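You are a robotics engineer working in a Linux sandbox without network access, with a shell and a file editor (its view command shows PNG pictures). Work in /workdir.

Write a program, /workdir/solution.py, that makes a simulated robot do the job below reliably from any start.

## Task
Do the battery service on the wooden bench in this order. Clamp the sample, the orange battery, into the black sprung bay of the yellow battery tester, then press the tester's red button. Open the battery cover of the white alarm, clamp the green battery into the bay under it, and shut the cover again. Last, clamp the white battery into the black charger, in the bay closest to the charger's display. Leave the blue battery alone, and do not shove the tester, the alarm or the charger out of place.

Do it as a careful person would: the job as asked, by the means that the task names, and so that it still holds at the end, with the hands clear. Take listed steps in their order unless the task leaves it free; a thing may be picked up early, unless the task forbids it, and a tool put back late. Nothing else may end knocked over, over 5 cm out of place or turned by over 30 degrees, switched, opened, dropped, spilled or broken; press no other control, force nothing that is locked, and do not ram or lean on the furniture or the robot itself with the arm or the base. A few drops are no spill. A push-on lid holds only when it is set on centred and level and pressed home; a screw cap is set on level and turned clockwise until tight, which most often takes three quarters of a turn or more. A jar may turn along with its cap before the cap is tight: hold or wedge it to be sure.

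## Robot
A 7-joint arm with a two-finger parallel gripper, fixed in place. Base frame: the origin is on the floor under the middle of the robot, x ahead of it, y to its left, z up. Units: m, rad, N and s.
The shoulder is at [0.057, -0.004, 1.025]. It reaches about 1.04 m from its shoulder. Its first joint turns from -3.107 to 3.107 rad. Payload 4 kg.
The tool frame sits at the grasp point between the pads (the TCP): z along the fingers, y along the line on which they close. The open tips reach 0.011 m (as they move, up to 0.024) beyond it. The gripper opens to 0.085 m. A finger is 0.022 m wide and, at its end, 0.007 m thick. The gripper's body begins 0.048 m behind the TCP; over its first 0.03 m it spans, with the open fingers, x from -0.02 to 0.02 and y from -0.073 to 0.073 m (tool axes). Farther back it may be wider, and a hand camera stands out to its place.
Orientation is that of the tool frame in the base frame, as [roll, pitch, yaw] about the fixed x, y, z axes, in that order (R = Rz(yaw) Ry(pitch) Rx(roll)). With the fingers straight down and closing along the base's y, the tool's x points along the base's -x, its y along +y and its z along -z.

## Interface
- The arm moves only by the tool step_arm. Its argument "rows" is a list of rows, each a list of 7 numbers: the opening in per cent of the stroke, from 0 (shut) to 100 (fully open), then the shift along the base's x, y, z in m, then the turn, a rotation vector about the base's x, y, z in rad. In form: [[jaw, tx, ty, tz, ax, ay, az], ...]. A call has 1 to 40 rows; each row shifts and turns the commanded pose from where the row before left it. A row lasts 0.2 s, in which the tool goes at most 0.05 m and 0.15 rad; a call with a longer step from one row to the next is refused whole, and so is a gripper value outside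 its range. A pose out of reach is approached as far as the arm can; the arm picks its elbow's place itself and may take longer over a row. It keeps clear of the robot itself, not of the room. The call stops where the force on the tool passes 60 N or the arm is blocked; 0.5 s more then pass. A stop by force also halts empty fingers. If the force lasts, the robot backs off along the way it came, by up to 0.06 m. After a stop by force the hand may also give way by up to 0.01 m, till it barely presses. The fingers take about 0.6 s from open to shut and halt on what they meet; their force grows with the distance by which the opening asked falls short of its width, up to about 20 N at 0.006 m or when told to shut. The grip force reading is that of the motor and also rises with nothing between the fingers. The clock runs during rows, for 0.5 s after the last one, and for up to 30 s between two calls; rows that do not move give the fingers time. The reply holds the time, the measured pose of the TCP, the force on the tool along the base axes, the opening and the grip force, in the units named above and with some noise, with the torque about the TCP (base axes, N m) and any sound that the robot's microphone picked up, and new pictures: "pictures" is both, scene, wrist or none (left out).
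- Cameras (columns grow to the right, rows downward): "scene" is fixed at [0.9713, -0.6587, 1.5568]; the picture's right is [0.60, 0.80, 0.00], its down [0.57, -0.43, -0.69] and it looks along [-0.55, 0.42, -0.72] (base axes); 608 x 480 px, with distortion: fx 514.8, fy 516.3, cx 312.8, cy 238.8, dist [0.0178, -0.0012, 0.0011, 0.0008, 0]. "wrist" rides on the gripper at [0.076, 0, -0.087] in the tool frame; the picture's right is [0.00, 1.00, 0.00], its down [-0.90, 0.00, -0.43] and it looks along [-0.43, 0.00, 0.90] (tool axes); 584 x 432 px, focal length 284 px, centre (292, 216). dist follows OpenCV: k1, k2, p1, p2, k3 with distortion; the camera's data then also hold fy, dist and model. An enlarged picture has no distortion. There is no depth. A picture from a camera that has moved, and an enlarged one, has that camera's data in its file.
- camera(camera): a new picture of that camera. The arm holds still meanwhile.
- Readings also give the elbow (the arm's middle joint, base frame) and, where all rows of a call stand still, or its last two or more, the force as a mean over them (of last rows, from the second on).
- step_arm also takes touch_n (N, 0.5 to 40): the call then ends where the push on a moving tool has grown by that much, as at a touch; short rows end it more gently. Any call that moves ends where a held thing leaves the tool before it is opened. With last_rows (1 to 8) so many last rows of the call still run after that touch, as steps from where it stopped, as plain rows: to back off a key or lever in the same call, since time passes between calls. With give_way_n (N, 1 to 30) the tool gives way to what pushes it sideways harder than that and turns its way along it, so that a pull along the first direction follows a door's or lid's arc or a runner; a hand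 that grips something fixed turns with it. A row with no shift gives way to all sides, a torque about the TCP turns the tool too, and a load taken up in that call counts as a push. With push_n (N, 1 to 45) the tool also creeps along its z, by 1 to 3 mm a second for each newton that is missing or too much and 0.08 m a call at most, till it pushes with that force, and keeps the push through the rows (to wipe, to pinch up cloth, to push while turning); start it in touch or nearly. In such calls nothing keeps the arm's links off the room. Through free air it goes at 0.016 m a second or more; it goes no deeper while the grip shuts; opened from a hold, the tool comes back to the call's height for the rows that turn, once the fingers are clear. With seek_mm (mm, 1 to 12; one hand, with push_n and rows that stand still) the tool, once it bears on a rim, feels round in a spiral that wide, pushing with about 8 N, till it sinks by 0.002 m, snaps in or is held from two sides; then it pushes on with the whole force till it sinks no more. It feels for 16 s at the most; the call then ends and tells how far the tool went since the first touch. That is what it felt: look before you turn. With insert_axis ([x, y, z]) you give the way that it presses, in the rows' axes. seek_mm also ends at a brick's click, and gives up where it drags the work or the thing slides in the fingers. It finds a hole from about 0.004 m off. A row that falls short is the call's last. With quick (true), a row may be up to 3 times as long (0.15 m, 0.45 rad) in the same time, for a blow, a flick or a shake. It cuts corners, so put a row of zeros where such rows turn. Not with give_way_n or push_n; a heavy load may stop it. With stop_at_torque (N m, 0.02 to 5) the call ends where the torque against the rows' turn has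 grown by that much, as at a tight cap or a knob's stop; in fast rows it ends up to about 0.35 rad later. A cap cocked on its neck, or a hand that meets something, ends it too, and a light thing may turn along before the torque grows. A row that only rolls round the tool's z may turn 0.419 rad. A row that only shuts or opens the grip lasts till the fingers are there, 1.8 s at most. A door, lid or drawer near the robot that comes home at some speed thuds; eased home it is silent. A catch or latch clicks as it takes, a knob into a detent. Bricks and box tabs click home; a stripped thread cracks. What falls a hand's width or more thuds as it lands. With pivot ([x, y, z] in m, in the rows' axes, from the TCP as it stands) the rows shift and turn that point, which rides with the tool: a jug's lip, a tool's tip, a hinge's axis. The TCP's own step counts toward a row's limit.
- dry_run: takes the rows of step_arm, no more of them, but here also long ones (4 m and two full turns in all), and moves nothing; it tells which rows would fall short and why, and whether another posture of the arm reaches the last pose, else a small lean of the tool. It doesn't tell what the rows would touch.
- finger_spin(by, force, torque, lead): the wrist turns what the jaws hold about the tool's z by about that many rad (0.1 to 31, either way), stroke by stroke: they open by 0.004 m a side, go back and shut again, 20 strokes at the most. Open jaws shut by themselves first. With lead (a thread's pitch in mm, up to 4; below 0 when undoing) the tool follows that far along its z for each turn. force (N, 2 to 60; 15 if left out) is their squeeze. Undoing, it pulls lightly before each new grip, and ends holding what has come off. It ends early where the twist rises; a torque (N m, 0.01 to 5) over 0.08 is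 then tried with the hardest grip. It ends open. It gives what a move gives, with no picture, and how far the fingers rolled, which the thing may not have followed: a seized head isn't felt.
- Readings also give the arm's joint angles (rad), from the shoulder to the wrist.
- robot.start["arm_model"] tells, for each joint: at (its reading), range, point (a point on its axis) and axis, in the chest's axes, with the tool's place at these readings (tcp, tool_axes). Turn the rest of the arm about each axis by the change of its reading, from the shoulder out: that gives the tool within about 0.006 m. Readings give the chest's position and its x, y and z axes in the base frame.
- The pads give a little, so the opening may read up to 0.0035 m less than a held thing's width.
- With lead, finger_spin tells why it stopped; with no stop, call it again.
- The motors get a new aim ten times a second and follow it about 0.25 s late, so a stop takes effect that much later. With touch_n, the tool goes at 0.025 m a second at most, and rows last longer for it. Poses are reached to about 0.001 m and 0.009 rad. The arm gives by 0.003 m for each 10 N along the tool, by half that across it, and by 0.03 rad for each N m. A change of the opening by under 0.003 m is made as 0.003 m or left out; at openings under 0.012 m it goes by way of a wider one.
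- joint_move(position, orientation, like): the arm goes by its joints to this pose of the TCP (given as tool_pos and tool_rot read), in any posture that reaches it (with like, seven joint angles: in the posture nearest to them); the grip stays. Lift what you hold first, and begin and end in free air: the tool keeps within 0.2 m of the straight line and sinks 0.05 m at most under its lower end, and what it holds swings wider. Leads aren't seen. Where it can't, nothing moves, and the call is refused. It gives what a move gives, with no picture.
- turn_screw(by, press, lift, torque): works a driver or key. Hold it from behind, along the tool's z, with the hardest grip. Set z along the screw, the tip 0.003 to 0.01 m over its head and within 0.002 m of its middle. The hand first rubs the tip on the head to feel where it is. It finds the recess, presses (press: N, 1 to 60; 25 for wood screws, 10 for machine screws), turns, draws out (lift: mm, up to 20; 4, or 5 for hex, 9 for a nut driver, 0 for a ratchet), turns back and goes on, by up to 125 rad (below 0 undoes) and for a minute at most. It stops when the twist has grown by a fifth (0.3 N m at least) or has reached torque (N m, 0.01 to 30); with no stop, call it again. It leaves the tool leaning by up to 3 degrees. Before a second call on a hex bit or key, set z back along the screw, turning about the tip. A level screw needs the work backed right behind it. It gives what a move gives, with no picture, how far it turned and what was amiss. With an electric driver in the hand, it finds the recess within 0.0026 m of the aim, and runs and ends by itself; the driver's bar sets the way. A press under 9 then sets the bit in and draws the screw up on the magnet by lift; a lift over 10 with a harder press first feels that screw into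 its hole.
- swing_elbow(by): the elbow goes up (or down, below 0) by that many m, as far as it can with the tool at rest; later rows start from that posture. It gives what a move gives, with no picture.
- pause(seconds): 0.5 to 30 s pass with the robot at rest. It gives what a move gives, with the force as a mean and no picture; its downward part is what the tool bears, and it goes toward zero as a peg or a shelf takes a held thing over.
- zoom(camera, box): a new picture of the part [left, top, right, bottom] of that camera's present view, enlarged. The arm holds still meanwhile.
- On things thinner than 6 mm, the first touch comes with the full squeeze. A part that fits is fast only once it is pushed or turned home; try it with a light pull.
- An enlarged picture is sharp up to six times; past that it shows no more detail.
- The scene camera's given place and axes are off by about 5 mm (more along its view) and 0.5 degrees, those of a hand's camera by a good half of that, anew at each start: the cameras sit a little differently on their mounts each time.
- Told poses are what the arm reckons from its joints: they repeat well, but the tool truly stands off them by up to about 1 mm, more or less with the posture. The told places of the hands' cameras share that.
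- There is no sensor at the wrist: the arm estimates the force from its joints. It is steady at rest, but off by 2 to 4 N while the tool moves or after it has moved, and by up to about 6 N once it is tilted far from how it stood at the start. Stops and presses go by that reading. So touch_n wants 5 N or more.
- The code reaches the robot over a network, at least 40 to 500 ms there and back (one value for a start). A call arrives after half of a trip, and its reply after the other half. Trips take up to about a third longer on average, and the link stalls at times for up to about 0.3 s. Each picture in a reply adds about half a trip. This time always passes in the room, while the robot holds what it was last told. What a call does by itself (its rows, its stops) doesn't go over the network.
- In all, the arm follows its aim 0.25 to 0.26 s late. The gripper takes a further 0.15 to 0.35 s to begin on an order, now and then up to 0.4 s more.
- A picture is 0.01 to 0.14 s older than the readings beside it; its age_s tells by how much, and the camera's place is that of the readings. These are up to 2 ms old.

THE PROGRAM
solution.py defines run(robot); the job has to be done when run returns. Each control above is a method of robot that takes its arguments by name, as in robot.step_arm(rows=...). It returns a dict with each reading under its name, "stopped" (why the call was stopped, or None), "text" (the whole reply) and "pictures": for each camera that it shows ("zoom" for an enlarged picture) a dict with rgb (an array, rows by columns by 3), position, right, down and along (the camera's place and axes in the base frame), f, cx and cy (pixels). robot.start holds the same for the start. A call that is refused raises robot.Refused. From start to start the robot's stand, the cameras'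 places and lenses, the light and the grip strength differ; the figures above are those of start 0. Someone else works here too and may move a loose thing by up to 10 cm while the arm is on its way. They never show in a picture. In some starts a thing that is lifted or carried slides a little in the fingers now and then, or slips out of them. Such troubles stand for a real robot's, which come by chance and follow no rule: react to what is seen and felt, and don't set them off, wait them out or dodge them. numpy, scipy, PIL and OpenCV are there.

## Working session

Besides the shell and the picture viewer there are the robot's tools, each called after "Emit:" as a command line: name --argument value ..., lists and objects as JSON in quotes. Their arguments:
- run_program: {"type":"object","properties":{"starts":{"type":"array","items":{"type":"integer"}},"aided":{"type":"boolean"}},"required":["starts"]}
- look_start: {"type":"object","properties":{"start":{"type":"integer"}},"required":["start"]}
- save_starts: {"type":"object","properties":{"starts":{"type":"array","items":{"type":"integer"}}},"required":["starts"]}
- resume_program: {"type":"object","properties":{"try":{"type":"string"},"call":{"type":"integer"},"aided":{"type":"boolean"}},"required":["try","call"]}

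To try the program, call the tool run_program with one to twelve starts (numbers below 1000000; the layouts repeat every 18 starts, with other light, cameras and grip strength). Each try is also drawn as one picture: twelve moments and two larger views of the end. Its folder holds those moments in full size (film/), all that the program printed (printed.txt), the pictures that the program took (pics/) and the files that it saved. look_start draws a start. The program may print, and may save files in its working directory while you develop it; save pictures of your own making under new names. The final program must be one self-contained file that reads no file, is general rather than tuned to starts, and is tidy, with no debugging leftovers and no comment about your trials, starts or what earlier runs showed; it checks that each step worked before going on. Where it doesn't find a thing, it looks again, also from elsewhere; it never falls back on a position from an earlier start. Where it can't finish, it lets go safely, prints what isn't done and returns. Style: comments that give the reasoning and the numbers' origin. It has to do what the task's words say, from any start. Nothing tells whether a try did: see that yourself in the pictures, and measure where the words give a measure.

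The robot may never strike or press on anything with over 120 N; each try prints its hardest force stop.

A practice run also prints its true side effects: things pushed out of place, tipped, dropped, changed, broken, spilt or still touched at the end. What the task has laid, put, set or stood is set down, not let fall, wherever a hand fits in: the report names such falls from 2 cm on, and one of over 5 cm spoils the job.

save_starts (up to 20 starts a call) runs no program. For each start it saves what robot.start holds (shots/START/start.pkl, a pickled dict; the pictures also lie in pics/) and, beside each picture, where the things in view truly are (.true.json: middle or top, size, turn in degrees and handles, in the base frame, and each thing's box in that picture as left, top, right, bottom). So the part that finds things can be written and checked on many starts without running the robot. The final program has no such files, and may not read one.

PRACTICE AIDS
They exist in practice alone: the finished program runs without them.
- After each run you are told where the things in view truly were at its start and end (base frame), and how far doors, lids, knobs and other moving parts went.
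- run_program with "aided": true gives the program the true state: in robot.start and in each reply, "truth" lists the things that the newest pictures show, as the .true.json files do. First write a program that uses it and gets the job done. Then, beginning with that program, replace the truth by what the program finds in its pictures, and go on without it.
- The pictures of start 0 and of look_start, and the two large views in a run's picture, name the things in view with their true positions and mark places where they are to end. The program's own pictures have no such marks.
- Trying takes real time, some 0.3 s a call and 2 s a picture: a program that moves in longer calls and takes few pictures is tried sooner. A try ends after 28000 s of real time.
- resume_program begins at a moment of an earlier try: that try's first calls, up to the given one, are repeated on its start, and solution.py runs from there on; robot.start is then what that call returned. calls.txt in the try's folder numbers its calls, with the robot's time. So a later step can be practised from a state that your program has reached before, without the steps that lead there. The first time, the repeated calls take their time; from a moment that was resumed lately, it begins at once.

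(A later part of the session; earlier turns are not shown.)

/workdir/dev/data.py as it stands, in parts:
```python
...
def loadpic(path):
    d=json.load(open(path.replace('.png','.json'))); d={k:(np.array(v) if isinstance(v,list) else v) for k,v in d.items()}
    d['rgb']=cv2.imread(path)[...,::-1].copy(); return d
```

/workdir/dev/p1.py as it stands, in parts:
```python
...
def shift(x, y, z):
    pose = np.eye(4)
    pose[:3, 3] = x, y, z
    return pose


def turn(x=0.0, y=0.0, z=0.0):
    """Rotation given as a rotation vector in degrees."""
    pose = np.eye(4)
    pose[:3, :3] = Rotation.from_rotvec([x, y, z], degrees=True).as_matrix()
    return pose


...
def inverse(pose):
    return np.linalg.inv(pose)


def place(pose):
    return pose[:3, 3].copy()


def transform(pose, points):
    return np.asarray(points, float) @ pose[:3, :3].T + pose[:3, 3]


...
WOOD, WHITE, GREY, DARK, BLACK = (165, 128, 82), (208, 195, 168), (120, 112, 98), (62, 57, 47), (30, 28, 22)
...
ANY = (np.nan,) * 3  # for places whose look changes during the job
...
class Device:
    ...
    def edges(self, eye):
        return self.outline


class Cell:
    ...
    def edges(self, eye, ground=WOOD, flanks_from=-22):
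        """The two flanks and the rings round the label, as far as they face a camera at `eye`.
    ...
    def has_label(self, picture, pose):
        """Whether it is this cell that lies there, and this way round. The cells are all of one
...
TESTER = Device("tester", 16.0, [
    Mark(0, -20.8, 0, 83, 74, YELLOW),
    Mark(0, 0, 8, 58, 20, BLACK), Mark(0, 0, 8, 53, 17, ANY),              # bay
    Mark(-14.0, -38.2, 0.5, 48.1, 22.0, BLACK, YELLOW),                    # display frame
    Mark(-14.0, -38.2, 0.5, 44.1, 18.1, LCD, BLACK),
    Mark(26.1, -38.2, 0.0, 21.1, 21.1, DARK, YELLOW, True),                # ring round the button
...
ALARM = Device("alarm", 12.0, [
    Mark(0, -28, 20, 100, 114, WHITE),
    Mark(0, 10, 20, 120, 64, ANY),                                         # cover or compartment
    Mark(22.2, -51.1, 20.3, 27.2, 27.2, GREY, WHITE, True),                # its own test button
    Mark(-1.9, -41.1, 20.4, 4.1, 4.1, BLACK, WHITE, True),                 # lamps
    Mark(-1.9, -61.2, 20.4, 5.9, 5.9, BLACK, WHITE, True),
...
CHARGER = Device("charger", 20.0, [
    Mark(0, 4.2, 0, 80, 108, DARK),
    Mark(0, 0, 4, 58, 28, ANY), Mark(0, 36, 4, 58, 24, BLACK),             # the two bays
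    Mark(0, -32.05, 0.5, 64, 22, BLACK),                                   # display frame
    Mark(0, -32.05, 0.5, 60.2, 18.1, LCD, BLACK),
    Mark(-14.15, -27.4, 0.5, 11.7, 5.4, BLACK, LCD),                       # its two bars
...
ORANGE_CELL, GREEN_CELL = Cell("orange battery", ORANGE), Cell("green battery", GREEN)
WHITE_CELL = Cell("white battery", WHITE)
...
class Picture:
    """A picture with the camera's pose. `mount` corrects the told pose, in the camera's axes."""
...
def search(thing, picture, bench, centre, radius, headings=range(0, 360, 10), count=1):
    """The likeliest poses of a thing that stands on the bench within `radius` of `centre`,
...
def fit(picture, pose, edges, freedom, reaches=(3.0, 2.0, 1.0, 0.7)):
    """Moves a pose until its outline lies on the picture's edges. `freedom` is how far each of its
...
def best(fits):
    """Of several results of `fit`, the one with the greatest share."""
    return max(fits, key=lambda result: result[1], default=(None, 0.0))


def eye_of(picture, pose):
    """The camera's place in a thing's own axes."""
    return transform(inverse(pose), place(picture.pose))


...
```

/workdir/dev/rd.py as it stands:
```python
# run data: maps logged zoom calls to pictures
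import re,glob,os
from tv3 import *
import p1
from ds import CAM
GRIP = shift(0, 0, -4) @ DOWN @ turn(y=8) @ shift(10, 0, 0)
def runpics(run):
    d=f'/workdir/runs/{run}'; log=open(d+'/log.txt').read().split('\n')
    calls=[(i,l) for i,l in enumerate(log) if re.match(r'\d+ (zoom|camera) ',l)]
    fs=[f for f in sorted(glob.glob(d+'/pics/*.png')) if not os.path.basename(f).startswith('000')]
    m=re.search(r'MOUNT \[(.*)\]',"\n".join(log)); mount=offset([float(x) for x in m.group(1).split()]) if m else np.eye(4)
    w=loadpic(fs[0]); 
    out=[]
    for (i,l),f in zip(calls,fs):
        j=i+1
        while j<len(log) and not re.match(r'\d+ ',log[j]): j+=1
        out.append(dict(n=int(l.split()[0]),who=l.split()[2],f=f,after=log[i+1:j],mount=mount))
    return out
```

Emit:
run_program --starts '[28,29,30,31,32,33]' --aided true

```text
start 28: the program ran to its end; ended at 287 s after 148 calls; force stops 0; side effects: rechargeable battery was let fall 3 cm into its place; picture: runs/024_start28/film.png
truly, at the start (base frame, m): rechargeable battery middle [0.449, -0.273, 0.857], turned 135.0 degrees; battery tester bay top [0.482, -0.072, 0.866], turned 45.0 degrees; battery tester test button middle [0.527, -0.081, 0.868], slid to -0.0 (shut 0.0, open 0.002); alarm battery cover middle [0.388, -0.522, 0.882], turned to -0.0 degrees (shut 0.0, open 105.0); rechargeable battery middle [0.294, -0.329, 0.857], turned -45.0 degrees; alarm battery bay top [0.386, -0.521, 0.862], turned -135.0 degrees; rechargeable battery middle [0.371, -0.195, 0.857], turned 135.0 degrees; charger front bay top [0.679, -0.446, 0.87], turned -135.0 degrees; battery tester middle [0.497, -0.087, 0.863], turned 45.0 degrees; blusher brush middle [0.643, -0.134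, 0.863], turned 50.0 degrees; rechargeable battery middle [0.279, -0.244, 0.857], turned 135.0 degrees; foundation brush middle [0.686, -0.177, 0.86], turned 50.0 degrees; nail buffer middle [0.813, 0.021, 0.861], turned 37.0 degrees
truly, at the end (base frame, m): rechargeable battery middle [0.482, -0.072, 0.877], turned -45.0 degrees; battery tester bay top [0.482, -0.073, 0.866], turned 45.0 degrees; battery tester test button middle [0.528, -0.081, 0.868], slid to -0.0 (shut 0.0, open 0.002); alarm battery cover middle [0.416, -0.55, 0.906], turned to 105.0 degrees (shut 0.0, open 105.0); rechargeable battery middle [0.382, -0.51, 0.877], turned 122.0 degrees; alarm battery bay top [0.389, -0.523, 0.862], turned -135.0 degrees; rechargeable battery middle [0.728, -0.396, 0.857], turned 87.0 degrees; charger front bay top [0.679, -0.446, 0.87], turned -135.0 degrees; charger front bay spring middle [0.697, -0.428, 0.876], slid to -0.0 (shut 0.0, open 0.002); toothbrush head middle [0.585, -0.578, 1.05], turned -135.0 degrees; charger rear bay spring middle [0.722, -0.452, 0.876], slid to -0.0 (shut 0.0, open 0.002); battery charger middle [0.682, -0.449, 0.865], turned -135.0 degrees; electric toothbrush power button middle [0.576, -0.569, 0.957], slid to -0.0 (shut 0.0, open 0.002); electric toothbrush middle [0.587, -0.58, 0.937], turned -135.0 degrees; brush washer power button middle [0.757, -0.284, 0.89], slid to -0.0 (shut 0.0, open 0.002); brush washer ribbed disc middle [0.806, -0.333, 0.894], turned to -0.0 degrees (shut 0.0, open 360.0)
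truly, parts that move: battery tester test button slides from 0 (shut) to 2 (open) mm: -0 at the start, -0 to -0 on the way, -0 at the end; alarm battery cover turns from 0 (shut) to 105 (open) degrees: -0 at the start, -0 to 105 on the way, 105 at the end; battery tester bay spring slides from 0 (shut) to 2 (open) mm: -0 at the start, -0 to 0.4 on the way, 0.3 at the end; brush washer power button slides from 0 (shut) to 2 (open) mm: -0 at the start, -0 to -0 on the way, -0 at the end; alarm test button slides from 0 (shut) to 2 (open) mm: -0 at the start, -0 to -0 on the way, -0 at the end; charger front bay spring slides from 0 (shut) to 2 (open) mm: -0 at the start, -0 to -0 on the way, -0 at the end; electric toothbrush power button slides from 0 (shut) to 2 (open) mm: -0 at the start, -0 to -0 on the way, -0 at the end; alarm battery bay spring slides from 0 (shut) to 2 (open) mm: -0 at the start, -0 to -0 on the way, -0 at the end
The battery service is done.

start 29: the program ran to its end; ended at 321 s after 156 calls; force stops 0; side effects: rechargeable battery was let fall 3 cm into its place; picture: runs/024_start29/film.png
truly, at the start (base frame, m): rechargeable battery middle [0.413, -0.237, 0.857], turned 135.0 degrees; battery tester bay top [0.447, -0.037, 0.866], turned 45.0 degrees; battery tester test button middle [0.492, -0.045, 0.868], slid to -0.0 (shut 0.0, open 0.002); alarm battery cover middle [0.352, -0.487, 0.882], turned to -0.0 degrees (shut 0.0, open 105.0); rechargeable battery middle [0.258, -0.293, 0.857], turned -45.0 degrees; alarm battery bay top [0.351, -0.485, 0.862], turned -135.0 degrees; rechargeable battery middle [0.336, -0.159, 0.857], turned 135.0 degrees; charger front bay top [0.643, -0.41, 0.87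], turned -135.0 degrees; alarm test button middle [0.299, -0.465, 0.884], slid to -0.0 (shut 0.0, open 0.002); rechargeable battery middle [0.244, -0.209, 0.857], turned 135.0 degrees; carbon monoxide alarm middle [0.33, -0.465, 0.866], turned -135.0 degrees
truly, at the end (base frame, m): rechargeable battery middle [0.479, -0.105, 0.857], turned -43.0 degrees; battery tester bay top [0.447, -0.037, 0.866], turned 45.0 degrees; battery tester test button middle [0.492, -0.045, 0.868], slid to -0.0 (shut 0.0, open 0.002); alarm battery cover middle [0.377, -0.513, 0.906], turned to 104.6 degrees (shut 0.0, open 105.0); rechargeable battery middle [0.354, -0.486, 0.874], turned 163.0 degrees; alarm battery bay top [0.35, -0.486, 0.862], turned -136.0 degrees; rechargeable battery middle [0.648, -0.407, 0.883], turned 124.0 degrees; charger front bay top [0.643, -0.41, 0.87], turned -135.0 degrees; toothbrush head middle [0.55, -0.543, 1.05], turned -135.0 degrees; charger rear bay spring middle [0.686, -0.417, 0.876], slid to -0.0 (shut 0.0, open 0.002); battery charger middle [0.647, -0.414, 0.865], turned -135.0 degrees; electric toothbrush power button middle [0.54, -0.534, 0.957], slid to -0.0 (shut 0.0, open 0.002); electric toothbrush middle [0.551, -0.545, 0.937], turned -135.0 degrees; brush washer power button middle [0.722, -0.248, 0.89], slid to -0.0 (shut 0.0, open 0.002); brush washer ribbed disc middle [0.771, -0.297, 0.894], turned to -0.0 degrees (shut 0.0, open 360.0); brush washer middle [0.762, -0.288, 0.898], turned -135.0 degrees
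truly, parts that move: battery tester test button slides from 0 (shut) to 2 (open) mm: -0 at the start, -0 to -0 on the way, -0 at the end; alarm battery cover turns from 0 (shut) to 105 (open) degrees: -0 at the start, -0 to 104.6 on the way, 104.6 at the end; alarm test button slides from 0 (shut) to 2 (open) mm: -0 at the start, -0 to -0 on the way, -0 at the end; battery tester bay spring slides from 0 (shut) to 2 (open) mm: -0 at the start, -0 to -0 on the way, -0 at the end; brush washer power button slides from 0 (shut) to 2 (open) mm: -0 at the start, -0 to -0 on the way, -0 at the end; charger front bay spring slides from 0 (shut) to 2 (open) mm: -0 at the start, -0 to -0 on the way, -0 at the end; alarm battery bay spring slides from 0 (shut) to 2 (open) mm: -0 at the start, -0 to -0 on the way, -0 at the end; charger rear bay spring slides from 0 (shut) to 2 (open) mm: -0 at the start, -0 to -0 on the way, -0 at the end
The battery service is done.

start 30: the program ran to its end; ended at 266 s after 145 calls; force stops 0; side effects: none; picture: runs/024_start30/film.png
truly, at the start (base frame, m): rechargeable battery middle [0.449, -0.272, 0.857], turned 135.0 degrees; battery tester bay top [0.482, -0.072, 0.866], turned 45.0 degrees; battery tester test button middle [0.528, -0.081, 0.868], slid to -0.0 (shut 0.0, open 0.002); alarm battery cover middle [0.388, -0.522, 0.882], turned to -0.0 degrees (shut 0.0, open 105.0); rechargeable battery middle [0.294, -0.329, 0.857], turned -45.0 degrees; alarm battery bay top [0.386, -0.52, 0.862], turned -135.0 degrees; rechargeable battery middle [0.371, -0.195, 0.857], turned 135.0 degrees; charger front bay top [0.679, -0.445, 0.87], turned -135.0 degrees; rechargeable battery middle [0.279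, -0.244, 0.857], turned 135.0 degrees; alarm test button middle [0.334, -0.5, 0.884], slid to -0.0 (shut 0.0, open 0.002); carbon monoxide alarm middle [0.366, -0.5, 0.866], turned -135.0 degrees
truly, at the end (base frame, m): rechargeable battery middle [0.474, -0.073, 0.881], turned -94.0 degrees; battery tester bay top [0.482, -0.072, 0.866], turned 45.0 degrees; battery tester test button middle [0.527, -0.081, 0.868], slid to -0.0 (shut 0.0, open 0.002); alarm battery cover middle [0.413, -0.549, 0.906], turned to 104.5 degrees (shut 0.0, open 105.0); rechargeable battery middle [0.375, -0.471, 0.889], turned 149.0 degrees; alarm battery bay top [0.385, -0.521, 0.862], turned -135.0 degrees; rechargeable battery middle [0.742, -0.378, 0.857], turned 62.0 degrees; charger front bay top [0.679, -0.445, 0.87], turned -135.0 degrees; charger front bay spring middle [0.697, -0.427, 0.876], slid to -0.0 (shut 0.0, open 0.002); toothbrush head middle [0.585, -0.578, 1.05], turned -135.0 degrees; charger rear bay spring middle [0.722, -0.452, 0.876], slid to -0.0 (shut 0.0, open 0.002); battery charger middle [0.682, -0.449, 0.865], turned -135.0 degrees; electric toothbrush power button middle [0.576, -0.569, 0.957], slid to -0.0 (shut 0.0, open 0.002); electric toothbrush middle [0.587, -0.58, 0.937], turned -135.0 degrees; brush washer power button middle [0.757, -0.284, 0.89], slid to -0.0 (shut 0.0, open 0.002); brush washer ribbed disc middle [0.806, -0.332, 0.894], turned to -0.0 degrees (shut 0.0, open 360.0)
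truly, parts that move: battery tester test button slides from 0 (shut) to 2 (open) mm: -0 at the start, -0 to -0 on the way, -0 at the end; alarm battery cover turns from 0 (shut) to 105 (open) degrees: -0 at the start, -0 to 104.5 on the way, 104.5 at the end; alarm test button slides from 0 (shut) to 2 (open) mm: -0 at the start, -0 to -0 on the way, -0 at the end; battery tester bay spring slides from 0 (shut) to 2 (open) mm: -0 at the start, -0 to -0 on the way, -0 at the end; brush washer power button slides from 0 (shut) to 2 (open) mm: -0 at the start, -0 to -0 on the way, -0 at the end; charger front bay spring slides from 0 (shut) to 2 (open) mm: -0 at the start, -0 to -0 on the way, -0 at the end; electric toothbrush power button slides from 0 (shut) to 2 (open) mm: -0 at the start, -0 to -0 on the way, -0 at the end; alarm battery bay spring slides from 0 (shut) to 2 (open) mm: -0 at the start, -0 to -0 on the way, -0 at the end
The battery service is done.

start 31: the program ran to its end; ended at 321 s after 146 calls; force stops 0; side effects: none; picture: runs/024_start31/film.png
truly, at the start (base frame, m): rechargeable battery middle [0.413, -0.237, 0.857], turned 135.0 degrees; battery tester bay top [0.447, -0.037, 0.866], turned 45.0 degrees; battery tester test button middle [0.492, -0.045, 0.868], slid to -0.0 (shut 0.0, open 0.002); alarm battery cover middle [0.352, -0.487, 0.882], turned to -0.0 degrees (shut 0.0, open 105.0); rechargeable battery middle [0.258, -0.293, 0.857], turned -45.0 degrees; alarm battery bay top [0.351, -0.485, 0.862], turned -135.0 degrees; rechargeable battery middle [0.336, -0.159, 0.857], turned 135.0 degrees; charger front bay top [0.643, -0.41, 0.87], turned -135.0 degrees; battery tester middle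 [0.461, -0.051, 0.863], turned 45.0 degrees; blusher brush middle [0.608, -0.099, 0.863], turned 50.0 degrees; foundation brush middle [0.651, -0.141, 0.86], turned 50.0 degrees; rechargeable battery middle [0.244, -0.209, 0.857], turned 135.0 degrees; brush washer power button middle [0.722, -0.248, 0.89], slid to -0.0 (shut 0.0, open 0.002); brush washer ribbed disc middle [0.771, -0.297, 0.894], turned to -0.0 degrees (shut 0.0, open 360.0); brush washer middle [0.762, -0.288, 0.898], turned -135.0 degrees; battery charger middle [0.647, -0.414, 0.865], turned -135.0 degrees
truly, at the end (base frame, m): rechargeable battery middle [0.443, -0.194, 0.857], turned 80.0 degrees; battery tester bay top [0.447, -0.036, 0.866], turned 45.0 degrees; battery tester test button middle [0.492, -0.045, 0.868], slid to -0.0 (shut 0.0, open 0.002); alarm battery cover middle [0.376, -0.513, 0.906], turned to 104.0 degrees (shut 0.0, open 105.0); rechargeable battery middle [0.357, -0.476, 0.878], turned -159.0 degrees; alarm battery bay top [0.349, -0.485, 0.862], turned -136.0 degrees; rechargeable battery middle [0.643, -0.41, 0.881], turned 135.0 degrees; charger front bay top [0.643, -0.41, 0.87], turned -135.0 degrees; charger front bay spring middle [0.663, -0.391, 0.876], slid to 0.0014 (shut 0.0, open 0.002); toothbrush head middle [0.55, -0.543, 1.05], turned -135.0 degrees; charger rear bay spring middle [0.686, -0.417, 0.876], slid to -0.0 (shut 0.0, open 0.002); battery charger middle [0.647, -0.414, 0.865], turned -135.0 degrees; electric toothbrush power button middle [0.54, -0.533, 0.957], slid to -0.0 (shut 0.0, open 0.002); electric toothbrush middle [0.552, -0.544, 0.937], turned -135.0 degrees; brush washer power button middle [0.722, -0.248, 0.89], slid to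 -0.0 (shut 0.0, open 0.002); brush washer ribbed disc middle [0.771, -0.297, 0.894], turned to -0.0 degrees (shut 0.0, open 360.0)
truly, parts that move: battery tester test button slides from 0 (shut) to 2 (open) mm: -0 at the start, -0 to -0 on the way, -0 at the end; alarm battery cover turns from 0 (shut) to 105 (open) degrees: -0 at the start, -0 to 104 on the way, 104 at the end; brush washer power button slides from 0 (shut) to 2 (open) mm: -0 at the start, -0 to -0 on the way, -0 at the end; brush washer ribbed disc turns from 0 (shut) to 360 (open) degrees: -0 at the start, -0 to -0 on the way, -0 at the end; battery tester bay spring slides from 0 (shut) to 2 (open) mm: -0 at the start, -0 to -0 on the way, -0 at the end; alarm test button slides from 0 (shut) to 2 (open) mm: -0 at the start, -0 to -0 on the way, -0 at the end; charger front bay spring slides from 0 (shut) to 2 (open) mm: -0 at the start, -0 to 1.4 on the way, 1.4 at the end; alarm battery bay spring slides from 0 (shut) to 2 (open) mm: -0 at the start, -0 to -0 on the way, -0 at the end
The battery service is done.

start 32: the program ran to its end; ended at 279 s after 137 calls; force stops 0; side effects: rechargeable battery was let fall 5 cm into its place; picture: runs/024_start32/film.png
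truly, at the start (base frame, m): rechargeable battery middle [0.449, -0.273, 0.857], turned 135.0 degrees; battery tester bay top [0.482, -0.072, 0.866], turned 45.0 degrees; battery tester test button middle [0.527, -0.081, 0.868], slid to -0.0 (shut 0.0, open 0.002); alarm battery cover middle [0.388, -0.522, 0.882], turned to -0.0 degrees (shut 0.0, open 105.0); rechargeable battery middle [0.294, -0.329, 0.857], turned -45.0 degrees; alarm battery bay top [0.386, -0.521, 0.862], turned -135.0 degrees; rechargeable battery middle [0.371, -0.195, 0.857], turned 135.0 degrees; charger front bay top [0.679, -0.446, 0.87], turned -135.0 degrees; battery tester middle [0.497, -0.087, 0.863], turned 45.0 degrees; blusher brush middle [0.643, -0.134, 0.863], turned 50.0 degrees; rechargeable battery middle [0.279, -0.244, 0.857], turned 135.0 degrees; foundation brush middle [0.686, -0.177, 0.86], turned 50.0 degrees; nail buffer middle [0.813, 0.021, 0.861], turned 37.0 degrees
truly, at the end (base frame, m): alarm battery cover middle [0.413, -0.548, 0.906], turned to 105.0 degrees (shut 0.0, open 105.0); rechargeable battery middle [0.314, -0.411, 0.857], turned 129.0 degrees; alarm battery bay top [0.385, -0.521, 0.862], turned -135.0 degrees; rechargeable battery middle [0.743, -0.378, 0.857], turned 144.0 degrees; charger front bay top [0.679, -0.446, 0.87], turned -135.0 degrees; charger front bay spring middle [0.697, -0.428, 0.876], slid to -0.0 (shut 0.0, open 0.002); toothbrush head middle [0.585, -0.578, 1.05], turned -135.0 degrees; charger rear bay spring middle [0.722, -0.452, 0.876], slid to -0.0 (shut 0.0, open 0.002); battery charger middle [0.682, -0.449, 0.865], turned -135.0 degrees; electric toothbrush power button middle [0.576, -0.569, 0.957],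 slid to -0.0 (shut 0.0, open 0.002); electric toothbrush middle [0.587, -0.58, 0.937], turned -135.0 degrees; brush washer power button middle [0.757, -0.284, 0.89], slid to -0.0 (shut 0.0, open 0.002); brush washer ribbed disc middle [0.806, -0.333, 0.894], turned to -0.0 degrees (shut 0.0, open 360.0); brush washer middle [0.797, -0.324, 0.898], turned -135.0 degrees; toothbrush charger middle [0.587, -0.58, 0.866], turned -135.0 degrees; battery charger cord middle [0.798, -0.529, 0.86]
truly, parts that move: battery tester test button slides from 0 (shut) to 2 (open) mm: -0 at the start, -0 to -0 on the way, -0 at the end; alarm battery cover turns from 0 (shut) to 105 (open) degrees: -0 at the start, -0 to 105 on the way, 105 at the end; battery tester bay spring slides from 0 (shut) to 2 (open) mm: -0 at the start, -0 to -0 on the way, -0 at the end; brush washer power button slides from 0 (shut) to 2 (open) mm: -0 at the start, -0 to -0 on the way, -0 at the end; charger front bay spring slides from 0 (shut) to 2 (open) mm: -0 at the start, -0 to -0 on the way, -0 at the end; alarm test button slides from 0 (shut) to 2 (open) mm: -0 at the start, -0 to -0 on the way, -0 at the end; electric toothbrush power button slides from 0 (shut) to 2 (open) mm: -0 at the start, -0 to -0 on the way, -0 at the end; alarm battery bay spring slides from 0 (shut) to 2 (open) mm: -0 at the start, -0 to -0 on the way, -0 at the end
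The battery service is done.

start 33: the program ran to its end; ended at 300 s after 167 calls; force stops 0; side effects: none; picture: runs/024_start33/film.png
truly, at the start (base frame, m): rechargeable battery middle [0.449, -0.273, 0.857], turned 135.0 degrees; battery tester bay top [0.482, -0.072, 0.866], turned 45.0 degrees; battery tester test button middle [0.527, -0.081, 0.868], slid to -0.0 (shut 0.0, open 0.002); alarm battery cover middle [0.388, -0.522, 0.882], turned to -0.0 degrees (shut 0.0, open 105.0); rechargeable battery middle [0.294, -0.329, 0.857], turned -45.0 degrees; alarm battery bay top [0.386, -0.521, 0.862], turned -135.0 degrees; rechargeable battery middle [0.371, -0.195, 0.857], turned 135.0 degrees; charger front bay top [0.679, -0.446, 0.87], turned -135.0 degrees; battery tester bay spring middle [0.464, -0.09, 0.872], slid to -0.0 (shut 0.0, open 0.002); battery tester middle [0.497, -0.087, 0.863], turned 45.0 degrees; blusher brush middle [0.643, -0.134, 0.863], turned 50.0 degrees; foundation brush middle [0.686, -0.177, 0.86], turned 50.0 degrees; rechargeable battery middle [0.279, -0.244, 0.857], turned 135.0 degrees; nail buffer middle [0.813, 0.021, 0.861], turned 37.0 degrees
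truly, at the end (base frame, m): rechargeable battery middle [0.481, -0.071, 0.876], turned -48.0 degrees; battery tester bay top [0.482, -0.072, 0.866], turned 45.0 degrees; battery tester test button middle [0.527, -0.081, 0.868], slid to -0.0 (shut 0.0, open 0.002); alarm battery cover middle [0.415, -0.55, 0.906], turned to 105.0 degrees (shut 0.0, open 105.0); rechargeable battery middle [0.367, -0.463, 0.889], turned 149.0 degrees; rechargeable battery middle [0.371, -0.195, 0.857], turned 135.0 degrees; charger front bay top [0.679, -0.446, 0.87], turned -135.0 degrees; rechargeable battery middle [0.279, -0.244, 0.857], turned 135.0 degrees; alarm test button middle [0.337, -0.502, 0.884], slid to -0.0 (shut 0.0, open 0.002); carbon monoxide alarm middle [0.368, -0.502, 0.866], turned -135.0 degrees; battery tester middle [0.497, -0.087, 0.863], turned 45.0 degrees; toothbrush head middle [0.585, -0.578, 1.05], turned -135.0 degrees; blusher brush middle [0.643, -0.134, 0.863], turned 50.0 degrees; electric toothbrush middle [0.587, -0.58, 0.937], turned -135.0 degrees; foundation brush middle [0.686, -0.177, 0.86], turned 50.0 degrees; battery charger middle [0.682, -0.449, 0.865], turned -135.0 degrees
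truly, parts that move: battery tester test button slides from 0 (shut) to 2 (open) mm: -0 at the start, -0 to -0 on the way, -0 at the end; alarm battery cover turns from 0 (shut) to 105 (open) degrees: -0 at the start, -0 to 105 on the way, 105 at the end; battery tester bay spring slides from 0 (shut) to 2 (open) mm: -0 at the start, -0 to 2 on the way, 1.8 at the end; alarm test button slides from 0 (shut) to 2 (open) mm: -0 at the start, -0 to -0 on the way, -0 at the end; steriliser box start button slides from 0 (shut) to 2 (open) mm: -0 at the start, -0 to -0 on the way, -0 at the end; brush washer ribbed disc turns from 0 (shut) to 360 (open) degrees: -0 at the start, -0 to -0 on the way, -0 at the end; charger front bay spring slides from 0 (shut) to 2 (open) mm: -0 at the start, -0 to -0 on the way, -0 at the end; brush washer power button slides from 0 (shut) to 2 (open) mm: -0 at the start, -0 to -0 on the way, -0 at the end
Stopped, because not found: white battery. Not done: clamp the white battery into the charger.
```

```bash
cd /workdir/dev; L=../runs/024_start33/log.txt; n=$(grep -n "^@REST" $L | tail -1 | cut -d: -f1); tail -n +$n $L | cut -c1-130 | sed 's/ F \[.*//' | head -24; grep -h "^@REST" ../runs/024_*/log.txt
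```

```text
@REST green battery 1  T(-26 -58 28 t90)
118 step_arm<travel<find t242 [ 404.1 -285.1  946. ]
119 zoom zoom<measure<find<pick
      search white battery [(0.03, 362.0, -218.0, 856.0, -80)]
      fit [ 371.3 -194.4  856.1] -134.8 0.0
      fit [ 371.3 -194.4  856.1] 45.2 0.0
120 camera picture<find<pick<g
      search white battery [(0.46, 280.0, -242.0, 856.0, 50), (0.29, 540.0, -407.0, 856.0, -170), (0.25, 566.0, -388.0, 856.0, -12
121 zoom zoom<measure<scan<find
      search white battery [(0.45, 280.0, -242.0, 856.0, 50)]
      fit [ 280.2 -243.4  856.1] 44.9 0.59
      fit [ 279.9 -243.7  856.1] -135.0 0.65
122 step_arm<travel<find t246 [ 403.  -283.4  945.9]
123 zoom zoom<measure<find<pick
      search white battery [(0.03, 364.0, -218.0, 856.0, 100)]
      fit [ 371.3 -194.4  856.1] -134.8 0.0
      fit [ 371.3 -194.4  856.1] 45.2 0.0
124 camera picture<find<pick<g
      search white battery [(0.46, 279.0, -242.0, 856.0, 40), (0.29, 539.0, -405.0, 856.0, -170), (0.24, 565.0, -386.0, 856.0, -12
125 zoom zoom<measure<scan<find
      search white battery [(0.45, 279.0, -242.0, 856.0, 40)]
      fit [ 280.  -243.7  856.1] 44.9 0.61
      fit [ 279.8 -244.   856.1] -135.1 0.65
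126 step_arm<travel<find t250 [ 402.4 -282.1  946. ]
@REST orange battery 2  T(-1 0 11 t100)
@REST green battery 1  T(-4 -14 15 t97)
@REST white battery 1  T(-70 -1 -13 t90)
@REST orange battery 2  T(-25 -71 -8 t90)
@REST green battery 1  T(-3 3 13 t103)
@REST white battery 1  T(-6 1 14 t104)
@REST orange battery 2  T(-7 5 15 t90)
@REST green battery 1  T(-29 -43 27 t90)
@REST white battery 0  T(-93 -3 -13 t90)
@REST orange battery 0  T(-113 -110 -9 t90)
@REST green battery 0  T(-12 -1 16 t94)
@REST white battery 2  T(1 -0 11 t99)
@REST orange battery 0  T(-26 -27 7 t90)
@REST green battery 0  T(-27 -129 -4 t90)
@REST white battery 1  T(-93 -3 -12 t90)
@REST orange battery 2  T(-1 1 11 t98)
@REST green battery 1  T(-26 -58 28 t90)
```

```bash
cd /workdir/dev; L=../runs/024_start33/log.txt; grep "^11[0-9] \|^12[26] " $L | cut -c1-260; python - <<'E'
from rd import *
import subprocess
fs=[]
for s in range(28,34):
    A=runpics(f'024_start{s}'); z=[r['f'] for r in A if r['who'].startswith('zoom<_fit_cell')]; fs+=z[::2]
keep=[0,1,4,5,6,7,10,11,12,15,16]
A={r['n']:r for r in runpics('024_start33')}
ims=[cv2.resize(cv2.imread(f),None,fx=.7,fy=.7,interpolation=cv2.INTER_AREA) for f in [fs[i] for i in keep]+[A[120]['f']]]
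cv2.imwrite('/tmp/a.png',np.vstack([np.hstack(ims[i:i+4]) for i in (0,4,8)]))
E
```

```text
110 step_arm<travel<find t231 [ 374.8 -447.7  908.3] F [-0.7  1.8  0.5] w20.8 q [ 2.1  1.4 -2.  -3.1] e1.09 out of reach, approached as far as the arm can: row 1 (row 1: joint 6, 7 at its end (1 is at the shoulder); short by 0.006 m and 0.087 rad)
111 step_arm<travel<find t233 [ 374.8 -447.7  908.3] F [-0.6  1.8  0.5] w0.0 q [ 2.1  1.4 -2.  -3.1] e1.09 mean force: [-0.64, 1.76, 0.52]
112 zoom zoom<measure<find<lay
113 step_arm<rise t234 [ 372.3 -446.9  937.9] F [-0.3 -0.3 -0.3] w0.0 q [ 2.1  1.4 -2.1 -3.1] e1.12 
114 step_arm<travel<_fit_cell t235 [ 372.4 -446.8  937.7] F [-0.3 -0.3 -0.4] w0.0 q [ 2.1  1.4 -2.1 -3.1] e1.12 out of reach, approached as far as the arm can: row 1 (row 1: joint 6, 7 at its end (1 is at the shoulder); short by 0.007 m and 0.017 rad)
115 zoom zoom<_fit_cell<<lambda><run
116 step_arm<travel<_fit_cell t239 [ 341.  -473.5  950.6] F [ 1.1 -0.3 -1.6] w0.0 q [ 1.6  1.2 -1.7 -2.2] e1.23 
117 zoom zoom<_fit_cell<<lambda><run
118 step_arm<travel<find t242 [ 404.1 -285.1  946. ] F [ 0.1  1.4 -0.8] w0.0 q [ 2.1  1.6 -2.  -3.1] e1.14 out of reach, approached as far as the arm can: row 11 (row 11: joint 6, 7 at its end (1 is at the shoulder); short by 0.01 m and 0.052 rad)
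119 zoom zoom<measure<find<pick
122 step_arm<travel<find t246 [ 403.  -283.4  945.9] F [0.3 1.1 0. ] w0.0 q [ 2.1  1.6 -2.  -3.1] e1.14 out of reach, approached as far as the arm can: row 2 (row 2: joint 6, 7 at its end (1 is at the shoulder); short by 0.014 m and 0.07 rad)
126 step_arm<travel<find t250 [ 402.4 -282.1  946. ] F [-0.7  0.4 -0.4] w0.0 q [ 2.1  1.6 -2.  -3.1] e1.14 out of reach, approached as far as the arm can: row 2 (row 2: joint 6, 7 at its end (1 is at the shoulder); short by 0.011 m and 0.07 rad)
```

View /tmp/a.png

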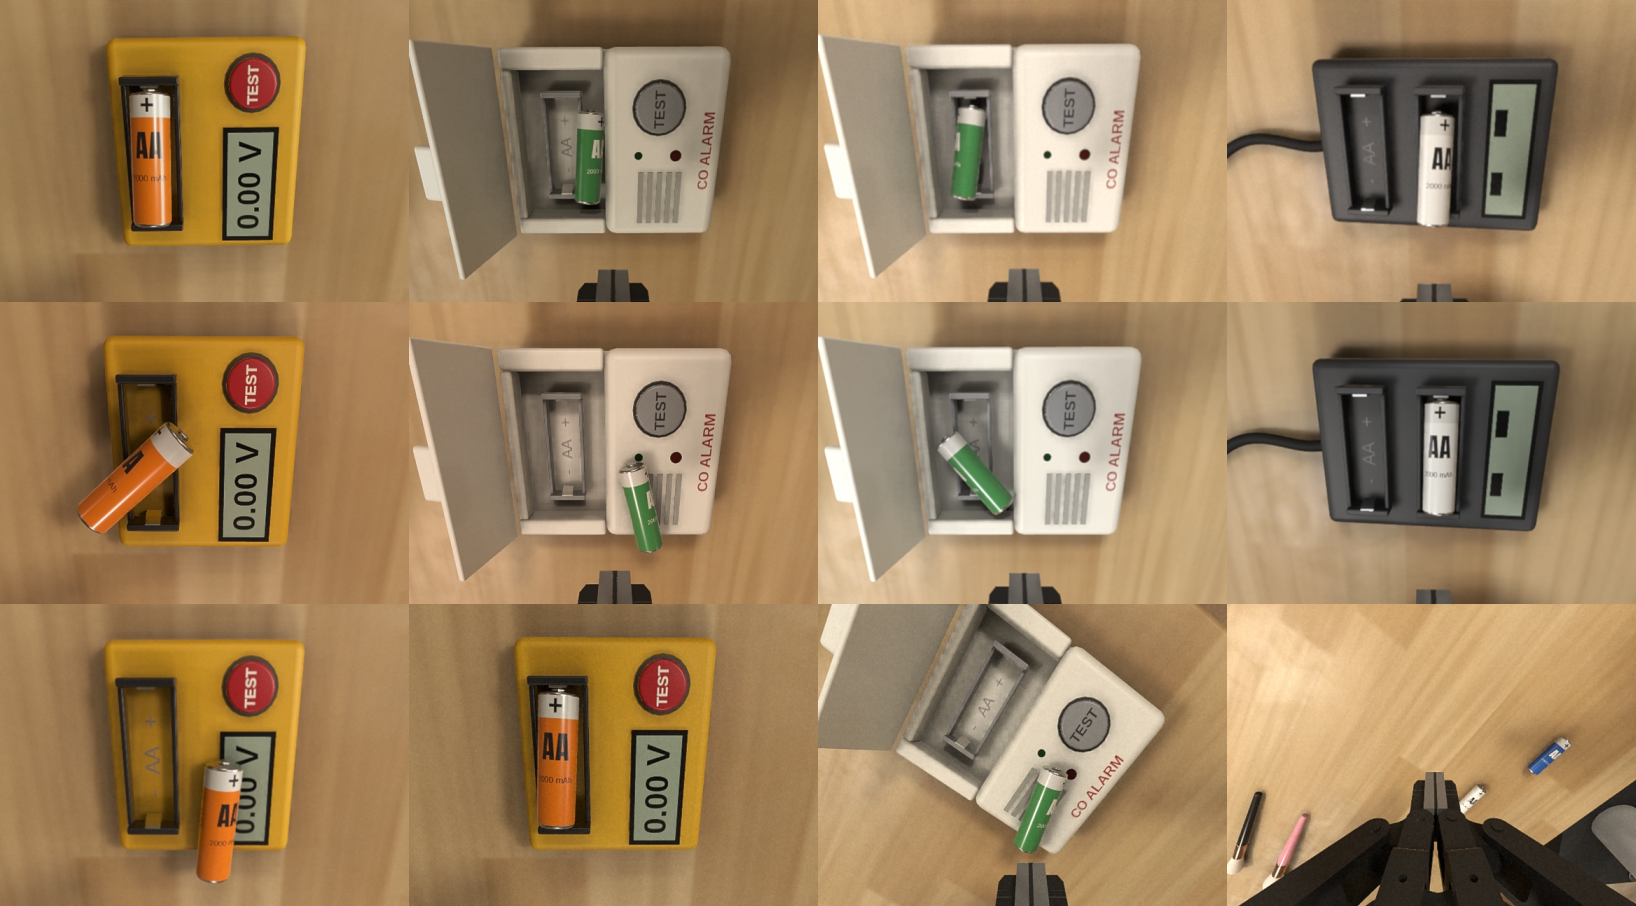

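```bash
cd /workdir/dev; L=../runs/024_start33/log.txt; grep " q \[" $L | sed 's/ F \[[^]]*\]//; s/step_arm<//' | awk '$1<112' | cut -c1-110 | awk 'NR<12 || NR%3==0 || /travel/' | head -60; echo; python - <<'E'
import re,glob
import numpy as np
for d in sorted(glob.glob('/workdir/runs/02[0-4]_start*')):
    Q=np.array([[float(x) for x in re.findall(r'-?\d+\.?\d*',m)] for m in re.findall(r' q \[([^]]*)\]',open(d+'/log.txt').read())])[1:]
    print(d.split('/')[-1][:3]+'_'+d.split('start')[-1],f"q3 {Q[:,0].min()}..{Q[:,0].max()} q6 {Q[:,2].min()}..{Q[:,2].max()} q7 {Q[:,3].min()}..{Q[:,3].max()}",end=' | ')
E
```

```text
2 unwind<prepare<g<_prep t8 [ 436.2   -3.7 1124.6] w85.1 q [-0.   1.4  1.6  0. ] e1.44 
3 travel<lookouts t10 [ 436.    -4.5 1145.8] w85.1 q [-0.   1.7  1.2  0. ] e1.44 
6 travel<calibrate t35 [433.2 -76.5 915.9] w85.1 q [0.1 2.3 0.3 0.2] e1.45 
8 travel<calibrate t41 [507.1 -46.8 941.3] w85.1 q [ 0.3  1.6  1.1 -1.5] e1.41 
10 travel<calibrate t46 [460.9 -80.9 941.9] w85.1 q [-0.   1.7  1.1  0. ] e1.42 
12 travel<calibrate t50 [ 493.7 -126.2  942.2] w85.1 q [-0.4  1.6  1.1  1.6] e1.41 
14 travel<lookouts t57 [ 436.6   -4.  1144.8] w85.1 q [-0.3  1.7  1.2  0.1] e1.44 
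23 travel<lookouts t80 [ 384.7 -194.4 1145.1] w85.1 q [-0.1  1.7  1.2  0.1] e1.44 
31 travel<lookouts t98 [ 246.1 -333.  1145.1] w85.1 q [ 0.1  1.7  1.2 -0. ] e1.44 
36 travel<lookouts t105 [ 464.2 -238.2 1144.7] w85.1 q [-0.1  1.9  0.6  0.1] e1.44 
39 travel<find t113 [ 477.7 -242.7  901.2] w85.1 q [-0.6  1.5  1.1 -2.1] e1.37 
41 grip<pick<g t116 [ 477.3 -242.9  901.3] w22.4 q [-0.6  1.5  1.1 -2.1] e1.37 mean force: [-1.03, 0.87, -1.05
45 settle t120 [ 456.  -265.3  868.1] w22.4 q [-0.5  1.6  1.1 -2.2] e1.36 
48 grasp t125 [ 455.6 -264.5  850.2] w22.4 q [-0.5  1.6  1.  -2.2] e1.36 stopped in row 9: the force on the to
51 rise t128 [ 456.5 -264.7  892.2] w14.4 q [-0.5  1.6  1.1 -2.2] e1.37 
52 travel<find t136 [ 468.5 -113.7  893.6] w14.4 q [-1.3  1.7  1.3  0.3] e1.31 
54 travel<find t138 [ 468.4 -114.4  895. ] w14.4 q [-1.3  1.8  1.3  0.3] e1.31 
57 lay t140 [470.8 -97.4 897.8] w14.4 q [-1.3  1.7  1.3  0.2] e1.32 
60 settle t144 [473.9 -80.  887.3] w0.0 q [-1.2  1.7  1.4  0.2] e1.31 
63 lay t148 [472.8 -80.6 883.6] w0.0 q [-1.2  1.7  1.4  0.1] e1.31 stopped in row 7: the force on the tool cha
66 travel<_fit_cell t152 [ 468.6 -114.   934.7] w0.0 q [-1.4  1.7  1.3  0.3] e1.33 
68 travel<_fit_cell t157 [ 524.4 -113.8  934.6] w0.0 q [-1.6  1.5  1.7  1.7] e1.24 
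70 travel<find t164 [ 362.4 -495.   955.9] w0.0 q [-1.1  1.   1.6 -0.2] e1.29 
73 grip<lift_cover<open_cover t166 [ 362.6 -494.8  955.8] w36.0 q [-1.1  1.   1.6 -0.2] e1.29 mean force: [1.5
76 settle t172 [ 379.5 -513.   905.1] w36.0 q [-1.1  2.1  0.5 -1.7] e1.31 
79 lift_cover<open_cover t180 [ 395.9 -528.5  918.5] w24.0 q [ 0.7  0.9 -1.5 -2.7] e1.28 
82 travel<find t184 [ 362.4 -495.3  955.3] w36.0 q [ 0.7  1.1 -1.5 -2.6] e1.32 
87 push_cover<open_cover t195 [ 413.1 -545.8  911.8] w0.0 q [ 0.2  2.  -0.4 -0.8] e1.38 
89 travel<find t200 [ 364.6 -496.2  955.8] w0.0 q [ 0.8  1.1 -1.5 -2.6] e1.32 
92 travel<find t205 [ 265.8 -357.7  900.1] w0.0 q [ 0.4  1.8 -1.  -1.1] e1.41 
97 settle t211 [ 287.2 -335.1  867.6] w22.1 q [ 0.4  1.9 -0.9 -1. ] e1.40 
100 grasp t214 [ 286.5 -336.   853.6] w22.1 q [ 0.4  1.9 -0.9 -0.9] e1.40 
103 settle t218 [ 286.8 -335.6  852.5] w22.1 q [ 0.4  1.9 -0.9 -1. ] e1.40 
106 rise t222 [ 286.7 -335.3  892.8] w14.4 q [ 0.4  1.8 -1.  -1. ] e1.41 
107 travel<find t228 [ 375.  -447.6  908.1] w14.4 q [ 2.1  1.4 -2.  -3.1] e1.09 out of reach, approached as fa
109 travel<find t230 [ 374.8 -447.7  908.3] w14.4 q [ 2.1  1.4 -2.  -3.1] e1.09 mean force: [-0.64, 1.76, 0.17
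110 travel<find t231 [ 374.8 -447.7  908.3] w20.8 q [ 2.1  1.4 -2.  -3.1] e1.09 out of reach, approached as fa
111 travel<find t233 [ 374.8 -447.7  908.3] w0.0 q [ 2.1  1.4 -2.  -3.1] e1.09 mean force: [-0.64, 1.76, 0.52]

020_12 q3 -1.4..0.3 q6 -0.5..1.6 q7 -2.3..1.6 | 020_17 q3 -1.3..0.3 q6 -0.4..1.6 q7 -2.2..1.6 | 020_18 q3 -1.3..0.5 q6 -0.4..1.7 q7 -2.3..1.6 | 020_20 q3 -1.4..0.3 q6 -0.5..1.6 q7 -2.3..1.6 | 020_21 q3 -1.3..0.5 q6 -0.4..1.7 q7 -2.2..1.6 | 021_101 q3 -1.1..0.2 q6 -0.4..1.6 q7 -2.1..1.7 | 021_202 q3 -1.1..0.2 q6 -0.4..1.6 q7 -2.1..1.7 | 021_303 q3 -1.4..0.2 q6 -0.5..1.6 q7 -2.3..1.5 | 021_404 q3 -1.4..0.3 q6 -0.5..1.6 q7 -2.3..1.5 | 021_505 q3 -1.1..0.2 q6 -0.4..1.5 q7 -2.1..1.6 | 021_606 q3 -1.4..0.3 q6 -0.5..1.6 q7 -2.3..1.6 | 022_1008 q3 -1.3..0.4 q6 -0.4..1.7 q7 -2.3..1.6 | 022_130011 q3 -1.3..0.3 q6 -0.4..1.6 q7 -2.2..1.6 | 022_23005 q3 -1.1..0.2 q6 -0.4..1.6 q7 -2.1..1.6 | 022_250014 q3 -1.4..0.3 q6 -0.5..1.6 q7 -2.3..1.6 | 022_345678 q3 -1.4..0.4 q6 -0.4..1.7 q7 -2.3..1.6 | 022_47112 q3 -1.2..0.5 q6 -0.4..1.7 q7 -2.2..1.6 | 022_512340 q3 -1.3..0.4 q6 -0.4..1.7 q7 -2.3..1.5 | 022_64021 q3 -1.1..0.2 q6 -0.4..1.6 q7 -2.1..1.7 | 022_719999 q3 -1.4..0.3 q6 -0.5..1.6 q7 -2.3..1.6 | 022_77777 q3 -1.4..0.3 q6 -0.5..1.6 q7 -2.3..1.6 | 022_8881 q3 -1.1..0.2 q6 -0.4..1.6 q7 -2.1..1.7 | 022_900003 q3 -1.3..0.5 q6 -0.4..1.7 q7 -2.3..1.6 | 023_22 q3 -1.1..0.3 q6 -0.4..1.7 q7 -2.3..2.6 | 023_23 q3 -1.6..0.3 q6 -0.4..2.0 q7 -2.4..1.6 | 023_24 q3 -1.1..0.5 q6 -0.3..1.7 q7 -2.3..1.6 | 023_25 q3 -1.4..0.6 q6 -0.4..1.9 q7 -2.3..2.3 | 023_26 q3 -1.6..0.3 q6 0.3..1.6 q7 -2.8..1.6 | 023_27 q3 -1.1..0.6 q6 -0.4..1.7 q7 -2.2..1.9 | 024_28 q3 -1.6..0.3 q6 -0.5..1.6 q7 -2.3..1.8 | 024_29 q3 -1.5..0.1 q6 -0.4..1.7 q7 -2.2..1.7 | 024_30 q3 -1.7..0.3 q6 -0.4..1.7 q7 -2.4..1.7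 | 024_31 q3 -1.5..0.1 q6 -0.5..1.8 q7 -2.2..1.7 | 024_32 q3 -1.6..0.3 q6 -0.4..1.7 q7 -2.4..1.7 | 024_33 q3 -1.6..2.1 q6 -2.1..1.7 q7 -3.1..1.7 | 
```

```bash
cd /workdir/dev; cat > tv34.py <<'E'
from rd import *
import p1,sys
from multiprocessing import Pool
C={'orange':(ORANGE_CELL,TESTER),'green':(GREEN_CELL,ALARM),'white':(WHITE_CELL,CHARGER)}
def cases():
    for s in range(28,34):
        run=f'024_start{s}'; A=runpics(run)
        for i,r in enumerate(A):
            lab=[l for l in r['after'] if l.startswith('@REST')]
            if not lab: continue
            c,d=C[lab[0].split()[1]]; T=[float(x) for x in re.findall(r'-?\d+',lab[0].split('T(')[1])]
            if T[2]<0: continue
            j=max(k for k in range(i) if A[k]['after'] and 'search '+d.name in A[k]['after'][0] and '_fit_cell' not in A[k]['who'] and any('ERR' in l for l in A[k]['after']))
            v=max([[float(x) for x in re.findall(r'-?\d+\.?\d*',l)] for l in A[j]['after'] if ' fit ' in l],key=lambda v:v[-1])
            for rr in (A[i-1],r): yield run,rr,lab[0].split()[1],shift(*v[:3])@turn(z=v[3]),T
def one(a):
    run,r,name,bay,T=a; c,d=C[name]; P=Picture(loadpic(r['f']),r['mount']); top=transform(bay,d.middle)
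    level=bay[2,3]+ (12 if d is ALARM else 4)
    found=search(c,P,level,top,d.size/2,count=3)
    res=[]
    for k,(l,p) in enumerate(found):
        for q in (p,p@turn(z=180)):
            sight=place(q)-place(P.pose); sight/=abs(sight[2])
            for dz in (-8,0,8):
                st=shift(*(dz*sight))@q
                pose,sh=fit(P,st,c.edges(eye_of(P,st),ANY),(3,3,6,0,10,8))
                if c.has_label(P,pose): res.append((sh,k,l,pose))
    if not res: return f'{run} {name} none {[round(l,2) for l,_ in found]}'
    sh,k,l,pose=max(res,key=lambda v:v[0]); rel=inverse(bay)@pose
    return f'{run[-2:]} {name} k{k} like {l:.2f} share {sh:.2f} err {(place(rel)-T[:3]).round(1)} tilt {np.degrees(np.arcsin(-rel[2,0])):.0f} vs {T[3]-90}'
with Pool(8) as p: print('\n'.join(p.map(one,list(cases()))))
E
python tv34.py
```

```text
024_start28 orange none [0.45, 0.39, 0.37]
024_start28 orange none [0.42, 0.34, 0.33]
28 green k0 like 0.65 share 0.88 err [-0.3 -1.4  4.4] tilt 8 vs 7.0
28 green k0 like 0.67 share 0.94 err [-0.3 -1.8  5.6] tilt 5 vs 7.0
29 green k0 like 0.68 share 0.91 err [ 2.4 -1.9  5.4] tilt 10 vs 13.0
29 green k0 like 0.66 share 0.92 err [2.2 2.  2.5] tilt 8 vs 13.0
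29 white k0 like 0.34 share 0.92 err [ 3.8 -1.3  1.8] tilt 6 vs 14.0
29 white k0 like 0.34 share 0.97 err [3.7 3.3 3.4] tilt 19 vs 14.0
024_start30 orange none [0.54, 0.45, 0.39]
024_start30 orange none [0.59, 0.42, 0.36]
30 green k0 like 0.73 share 0.82 err [-2.  -1.6 -5.1] tilt 5 vs 0.0
30 green k0 like 0.74 share 0.88 err [ 2.  -1.8  0.1] tilt 1 vs 0.0
31 green k0 like 0.68 share 0.91 err [ 0.3 -2.4  6.6] tilt 3 vs 4.0
31 green k0 like 0.65 share 0.79 err [-0.4 -3.3  6.7] tilt 4 vs 4.0
31 white k0 like 0.37 share 0.95 err [ 0.3 -1.5  5.5] tilt 1 vs 9.0
31 white k0 like 0.37 share 0.97 err [-1.  -1.6  6.3] tilt 15 vs 9.0
32 orange k0 like 0.61 share 0.91 err [-0.4  1.1  0.6] tilt -5 vs 0.0
32 orange k0 like 0.61 share 0.95 err [-2.9  0.9 -1.6] tilt -1 vs 0.0
33 orange k0 like 0.49 share 0.99 err [-1.  -0.8  5. ] tilt 7 vs 8.0
33 orange k1 like 0.37 share 1.00 err [-0.4 -0.5  4.8] tilt 6 vs 8.0
33 green k0 like 0.73 share 0.88 err [-0.9 -1.8 -1.6] tilt 2 vs 0.0
33 green k0 like 0.73 share 0.92 err [ 1.  -1.2 -0.5] tilt -0 vs 0.0
```

```bash
cd /workdir/dev; cat > tv35.py <<'E'
exec(open('tv34.py').read().split("def one(a)")[0])
import p1
def one(a):
    run,r,name,bay,T=a; c,d=C[name]; P=Picture(loadpic(r['f']),r['mount']); top=transform(bay,d.middle)
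    out=f'{run[-2:]} {name}'
    for ground in (WOOD,d.marks[0].colour,ANY):
        p1.WOOD=ground
        found=search(c,P,top[2],top,d.size/2,count=3); p1.WOOD=WOOD
        k=[i for i,(l,p) in enumerate(found) if np.linalg.norm(place(inverse(bay)@p)[:2]-T[:2])<8]
        res=[]
        for l,p in found:
            for q in (p,p@turn(z=180)):
                pose,sh=fit(P,q,c.edges(eye_of(P,q),ANY),(3,3,6,0,10,8),(4,3,2,1,.7))
                if c.has_label(P,pose): res.append((pose,sh))
        pose,sh=best(res)
        out+=f' | k{k} '+('none' if pose is None else f'{sh:.2f} {(place(inverse(bay)@pose)-T[:3]).round().astype(int)}')
    return out
with Pool(8) as p: print('\n'.join(p.map(one,list(cases()))))
E
python tv35.py
```

```text
28 orange | k[] none | k[2] none | k[0] 0.97 [0 1 7]
28 orange | k[1] 0.97 [-1  1  7] | k[2] 0.75 [-1  2  7] | k[0] 0.97 [-1  1  7]
28 green | k[0] 0.81 [ 2 -2 10] | k[0] 0.83 [ 1 -2  7] | k[0] 0.84 [ 0 -2  5]
28 green | k[0] 0.94 [ 0 -2  6] | k[0] 0.94 [ 0 -2  6] | k[0] 0.94 [ 0 -2  5]
29 green | k[0] 0.91 [ 2 -2  5] | k[0] 0.78 [-5  0  2] | k[] 0.55 [-18   1  12]
29 green | k[0] 0.91 [2 2 2] | k[0] 0.91 [2 2 3] | k[] 0.53 [-19   5   8]
29 white | k[0] 0.80 [ 3 -1  2] | k[0] 0.95 [ 4 -1  2] | k[] 0.65 [11 24 15]
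29 white | k[0] 0.97 [4 3 3] | k[0] 0.97 [4 3 3] | k[] none
30 orange | k[] none | k[] none | k[0] 1.00 [ 0 -1  6]
30 orange | k[] none | k[] none | k[0] 0.88 [0 0 4]
30 green | k[0] 0.83 [-2 -2 -5] | k[0] 0.83 [-2 -2 -5] | k[0] 0.83 [-2 -2 -5]
30 green | k[0] 0.91 [ 2 -2  0] | k[0] 0.91 [ 2 -2  0] | k[0] 0.91 [ 2 -2  0]
31 green | k[0] 0.91 [ 0 -2  7] | k[] 0.49 [ -3 -10  18] | k[] 0.56 [8 4 5]
31 green | k[0] 0.79 [ 0 -3  7] | k[] 0.73 [-7 -8  0] | k[] 0.45 [10  5  4]
31 white | k[0] 0.91 [-1 -1  5] | k[0] 0.97 [  9 -28  26] | k[] 0.73 [-17  34 -15]
31 white | k[0] 0.97 [-1 -2  6] | k[0] 0.97 [-1 -2  6] | k[2] 0.97 [-1 -2  6]
32 orange | k[0] 0.91 [0 1 1] | k[2] none | k[0] 0.91 [0 1 0]
32 orange | k[0] 0.95 [-3  1 -1] | k[2] none | k[0] 0.95 [-3  1 -1]
33 orange | k[0] 0.99 [-1 -1  5] | k[1] 0.62 [  2  -4 -26] | k[0] 0.99 [-1 -1  5]
33 orange | k[1] 1.00 [ 0 -1  5] | k[2] 1.00 [ 0 -1  5] | k[0] 1.00 [ 0 -1  5]
33 green | k[0] 0.86 [-1 -2 -2] | k[0] 0.86 [-1 -2 -2] | k[0] 0.87 [-1 -2 -2]
33 green | k[0] 0.92 [ 1 -1  0] | k[0] 0.91 [ 1 -1  0] | k[0] 0.91 [ 1 -1  0]
```

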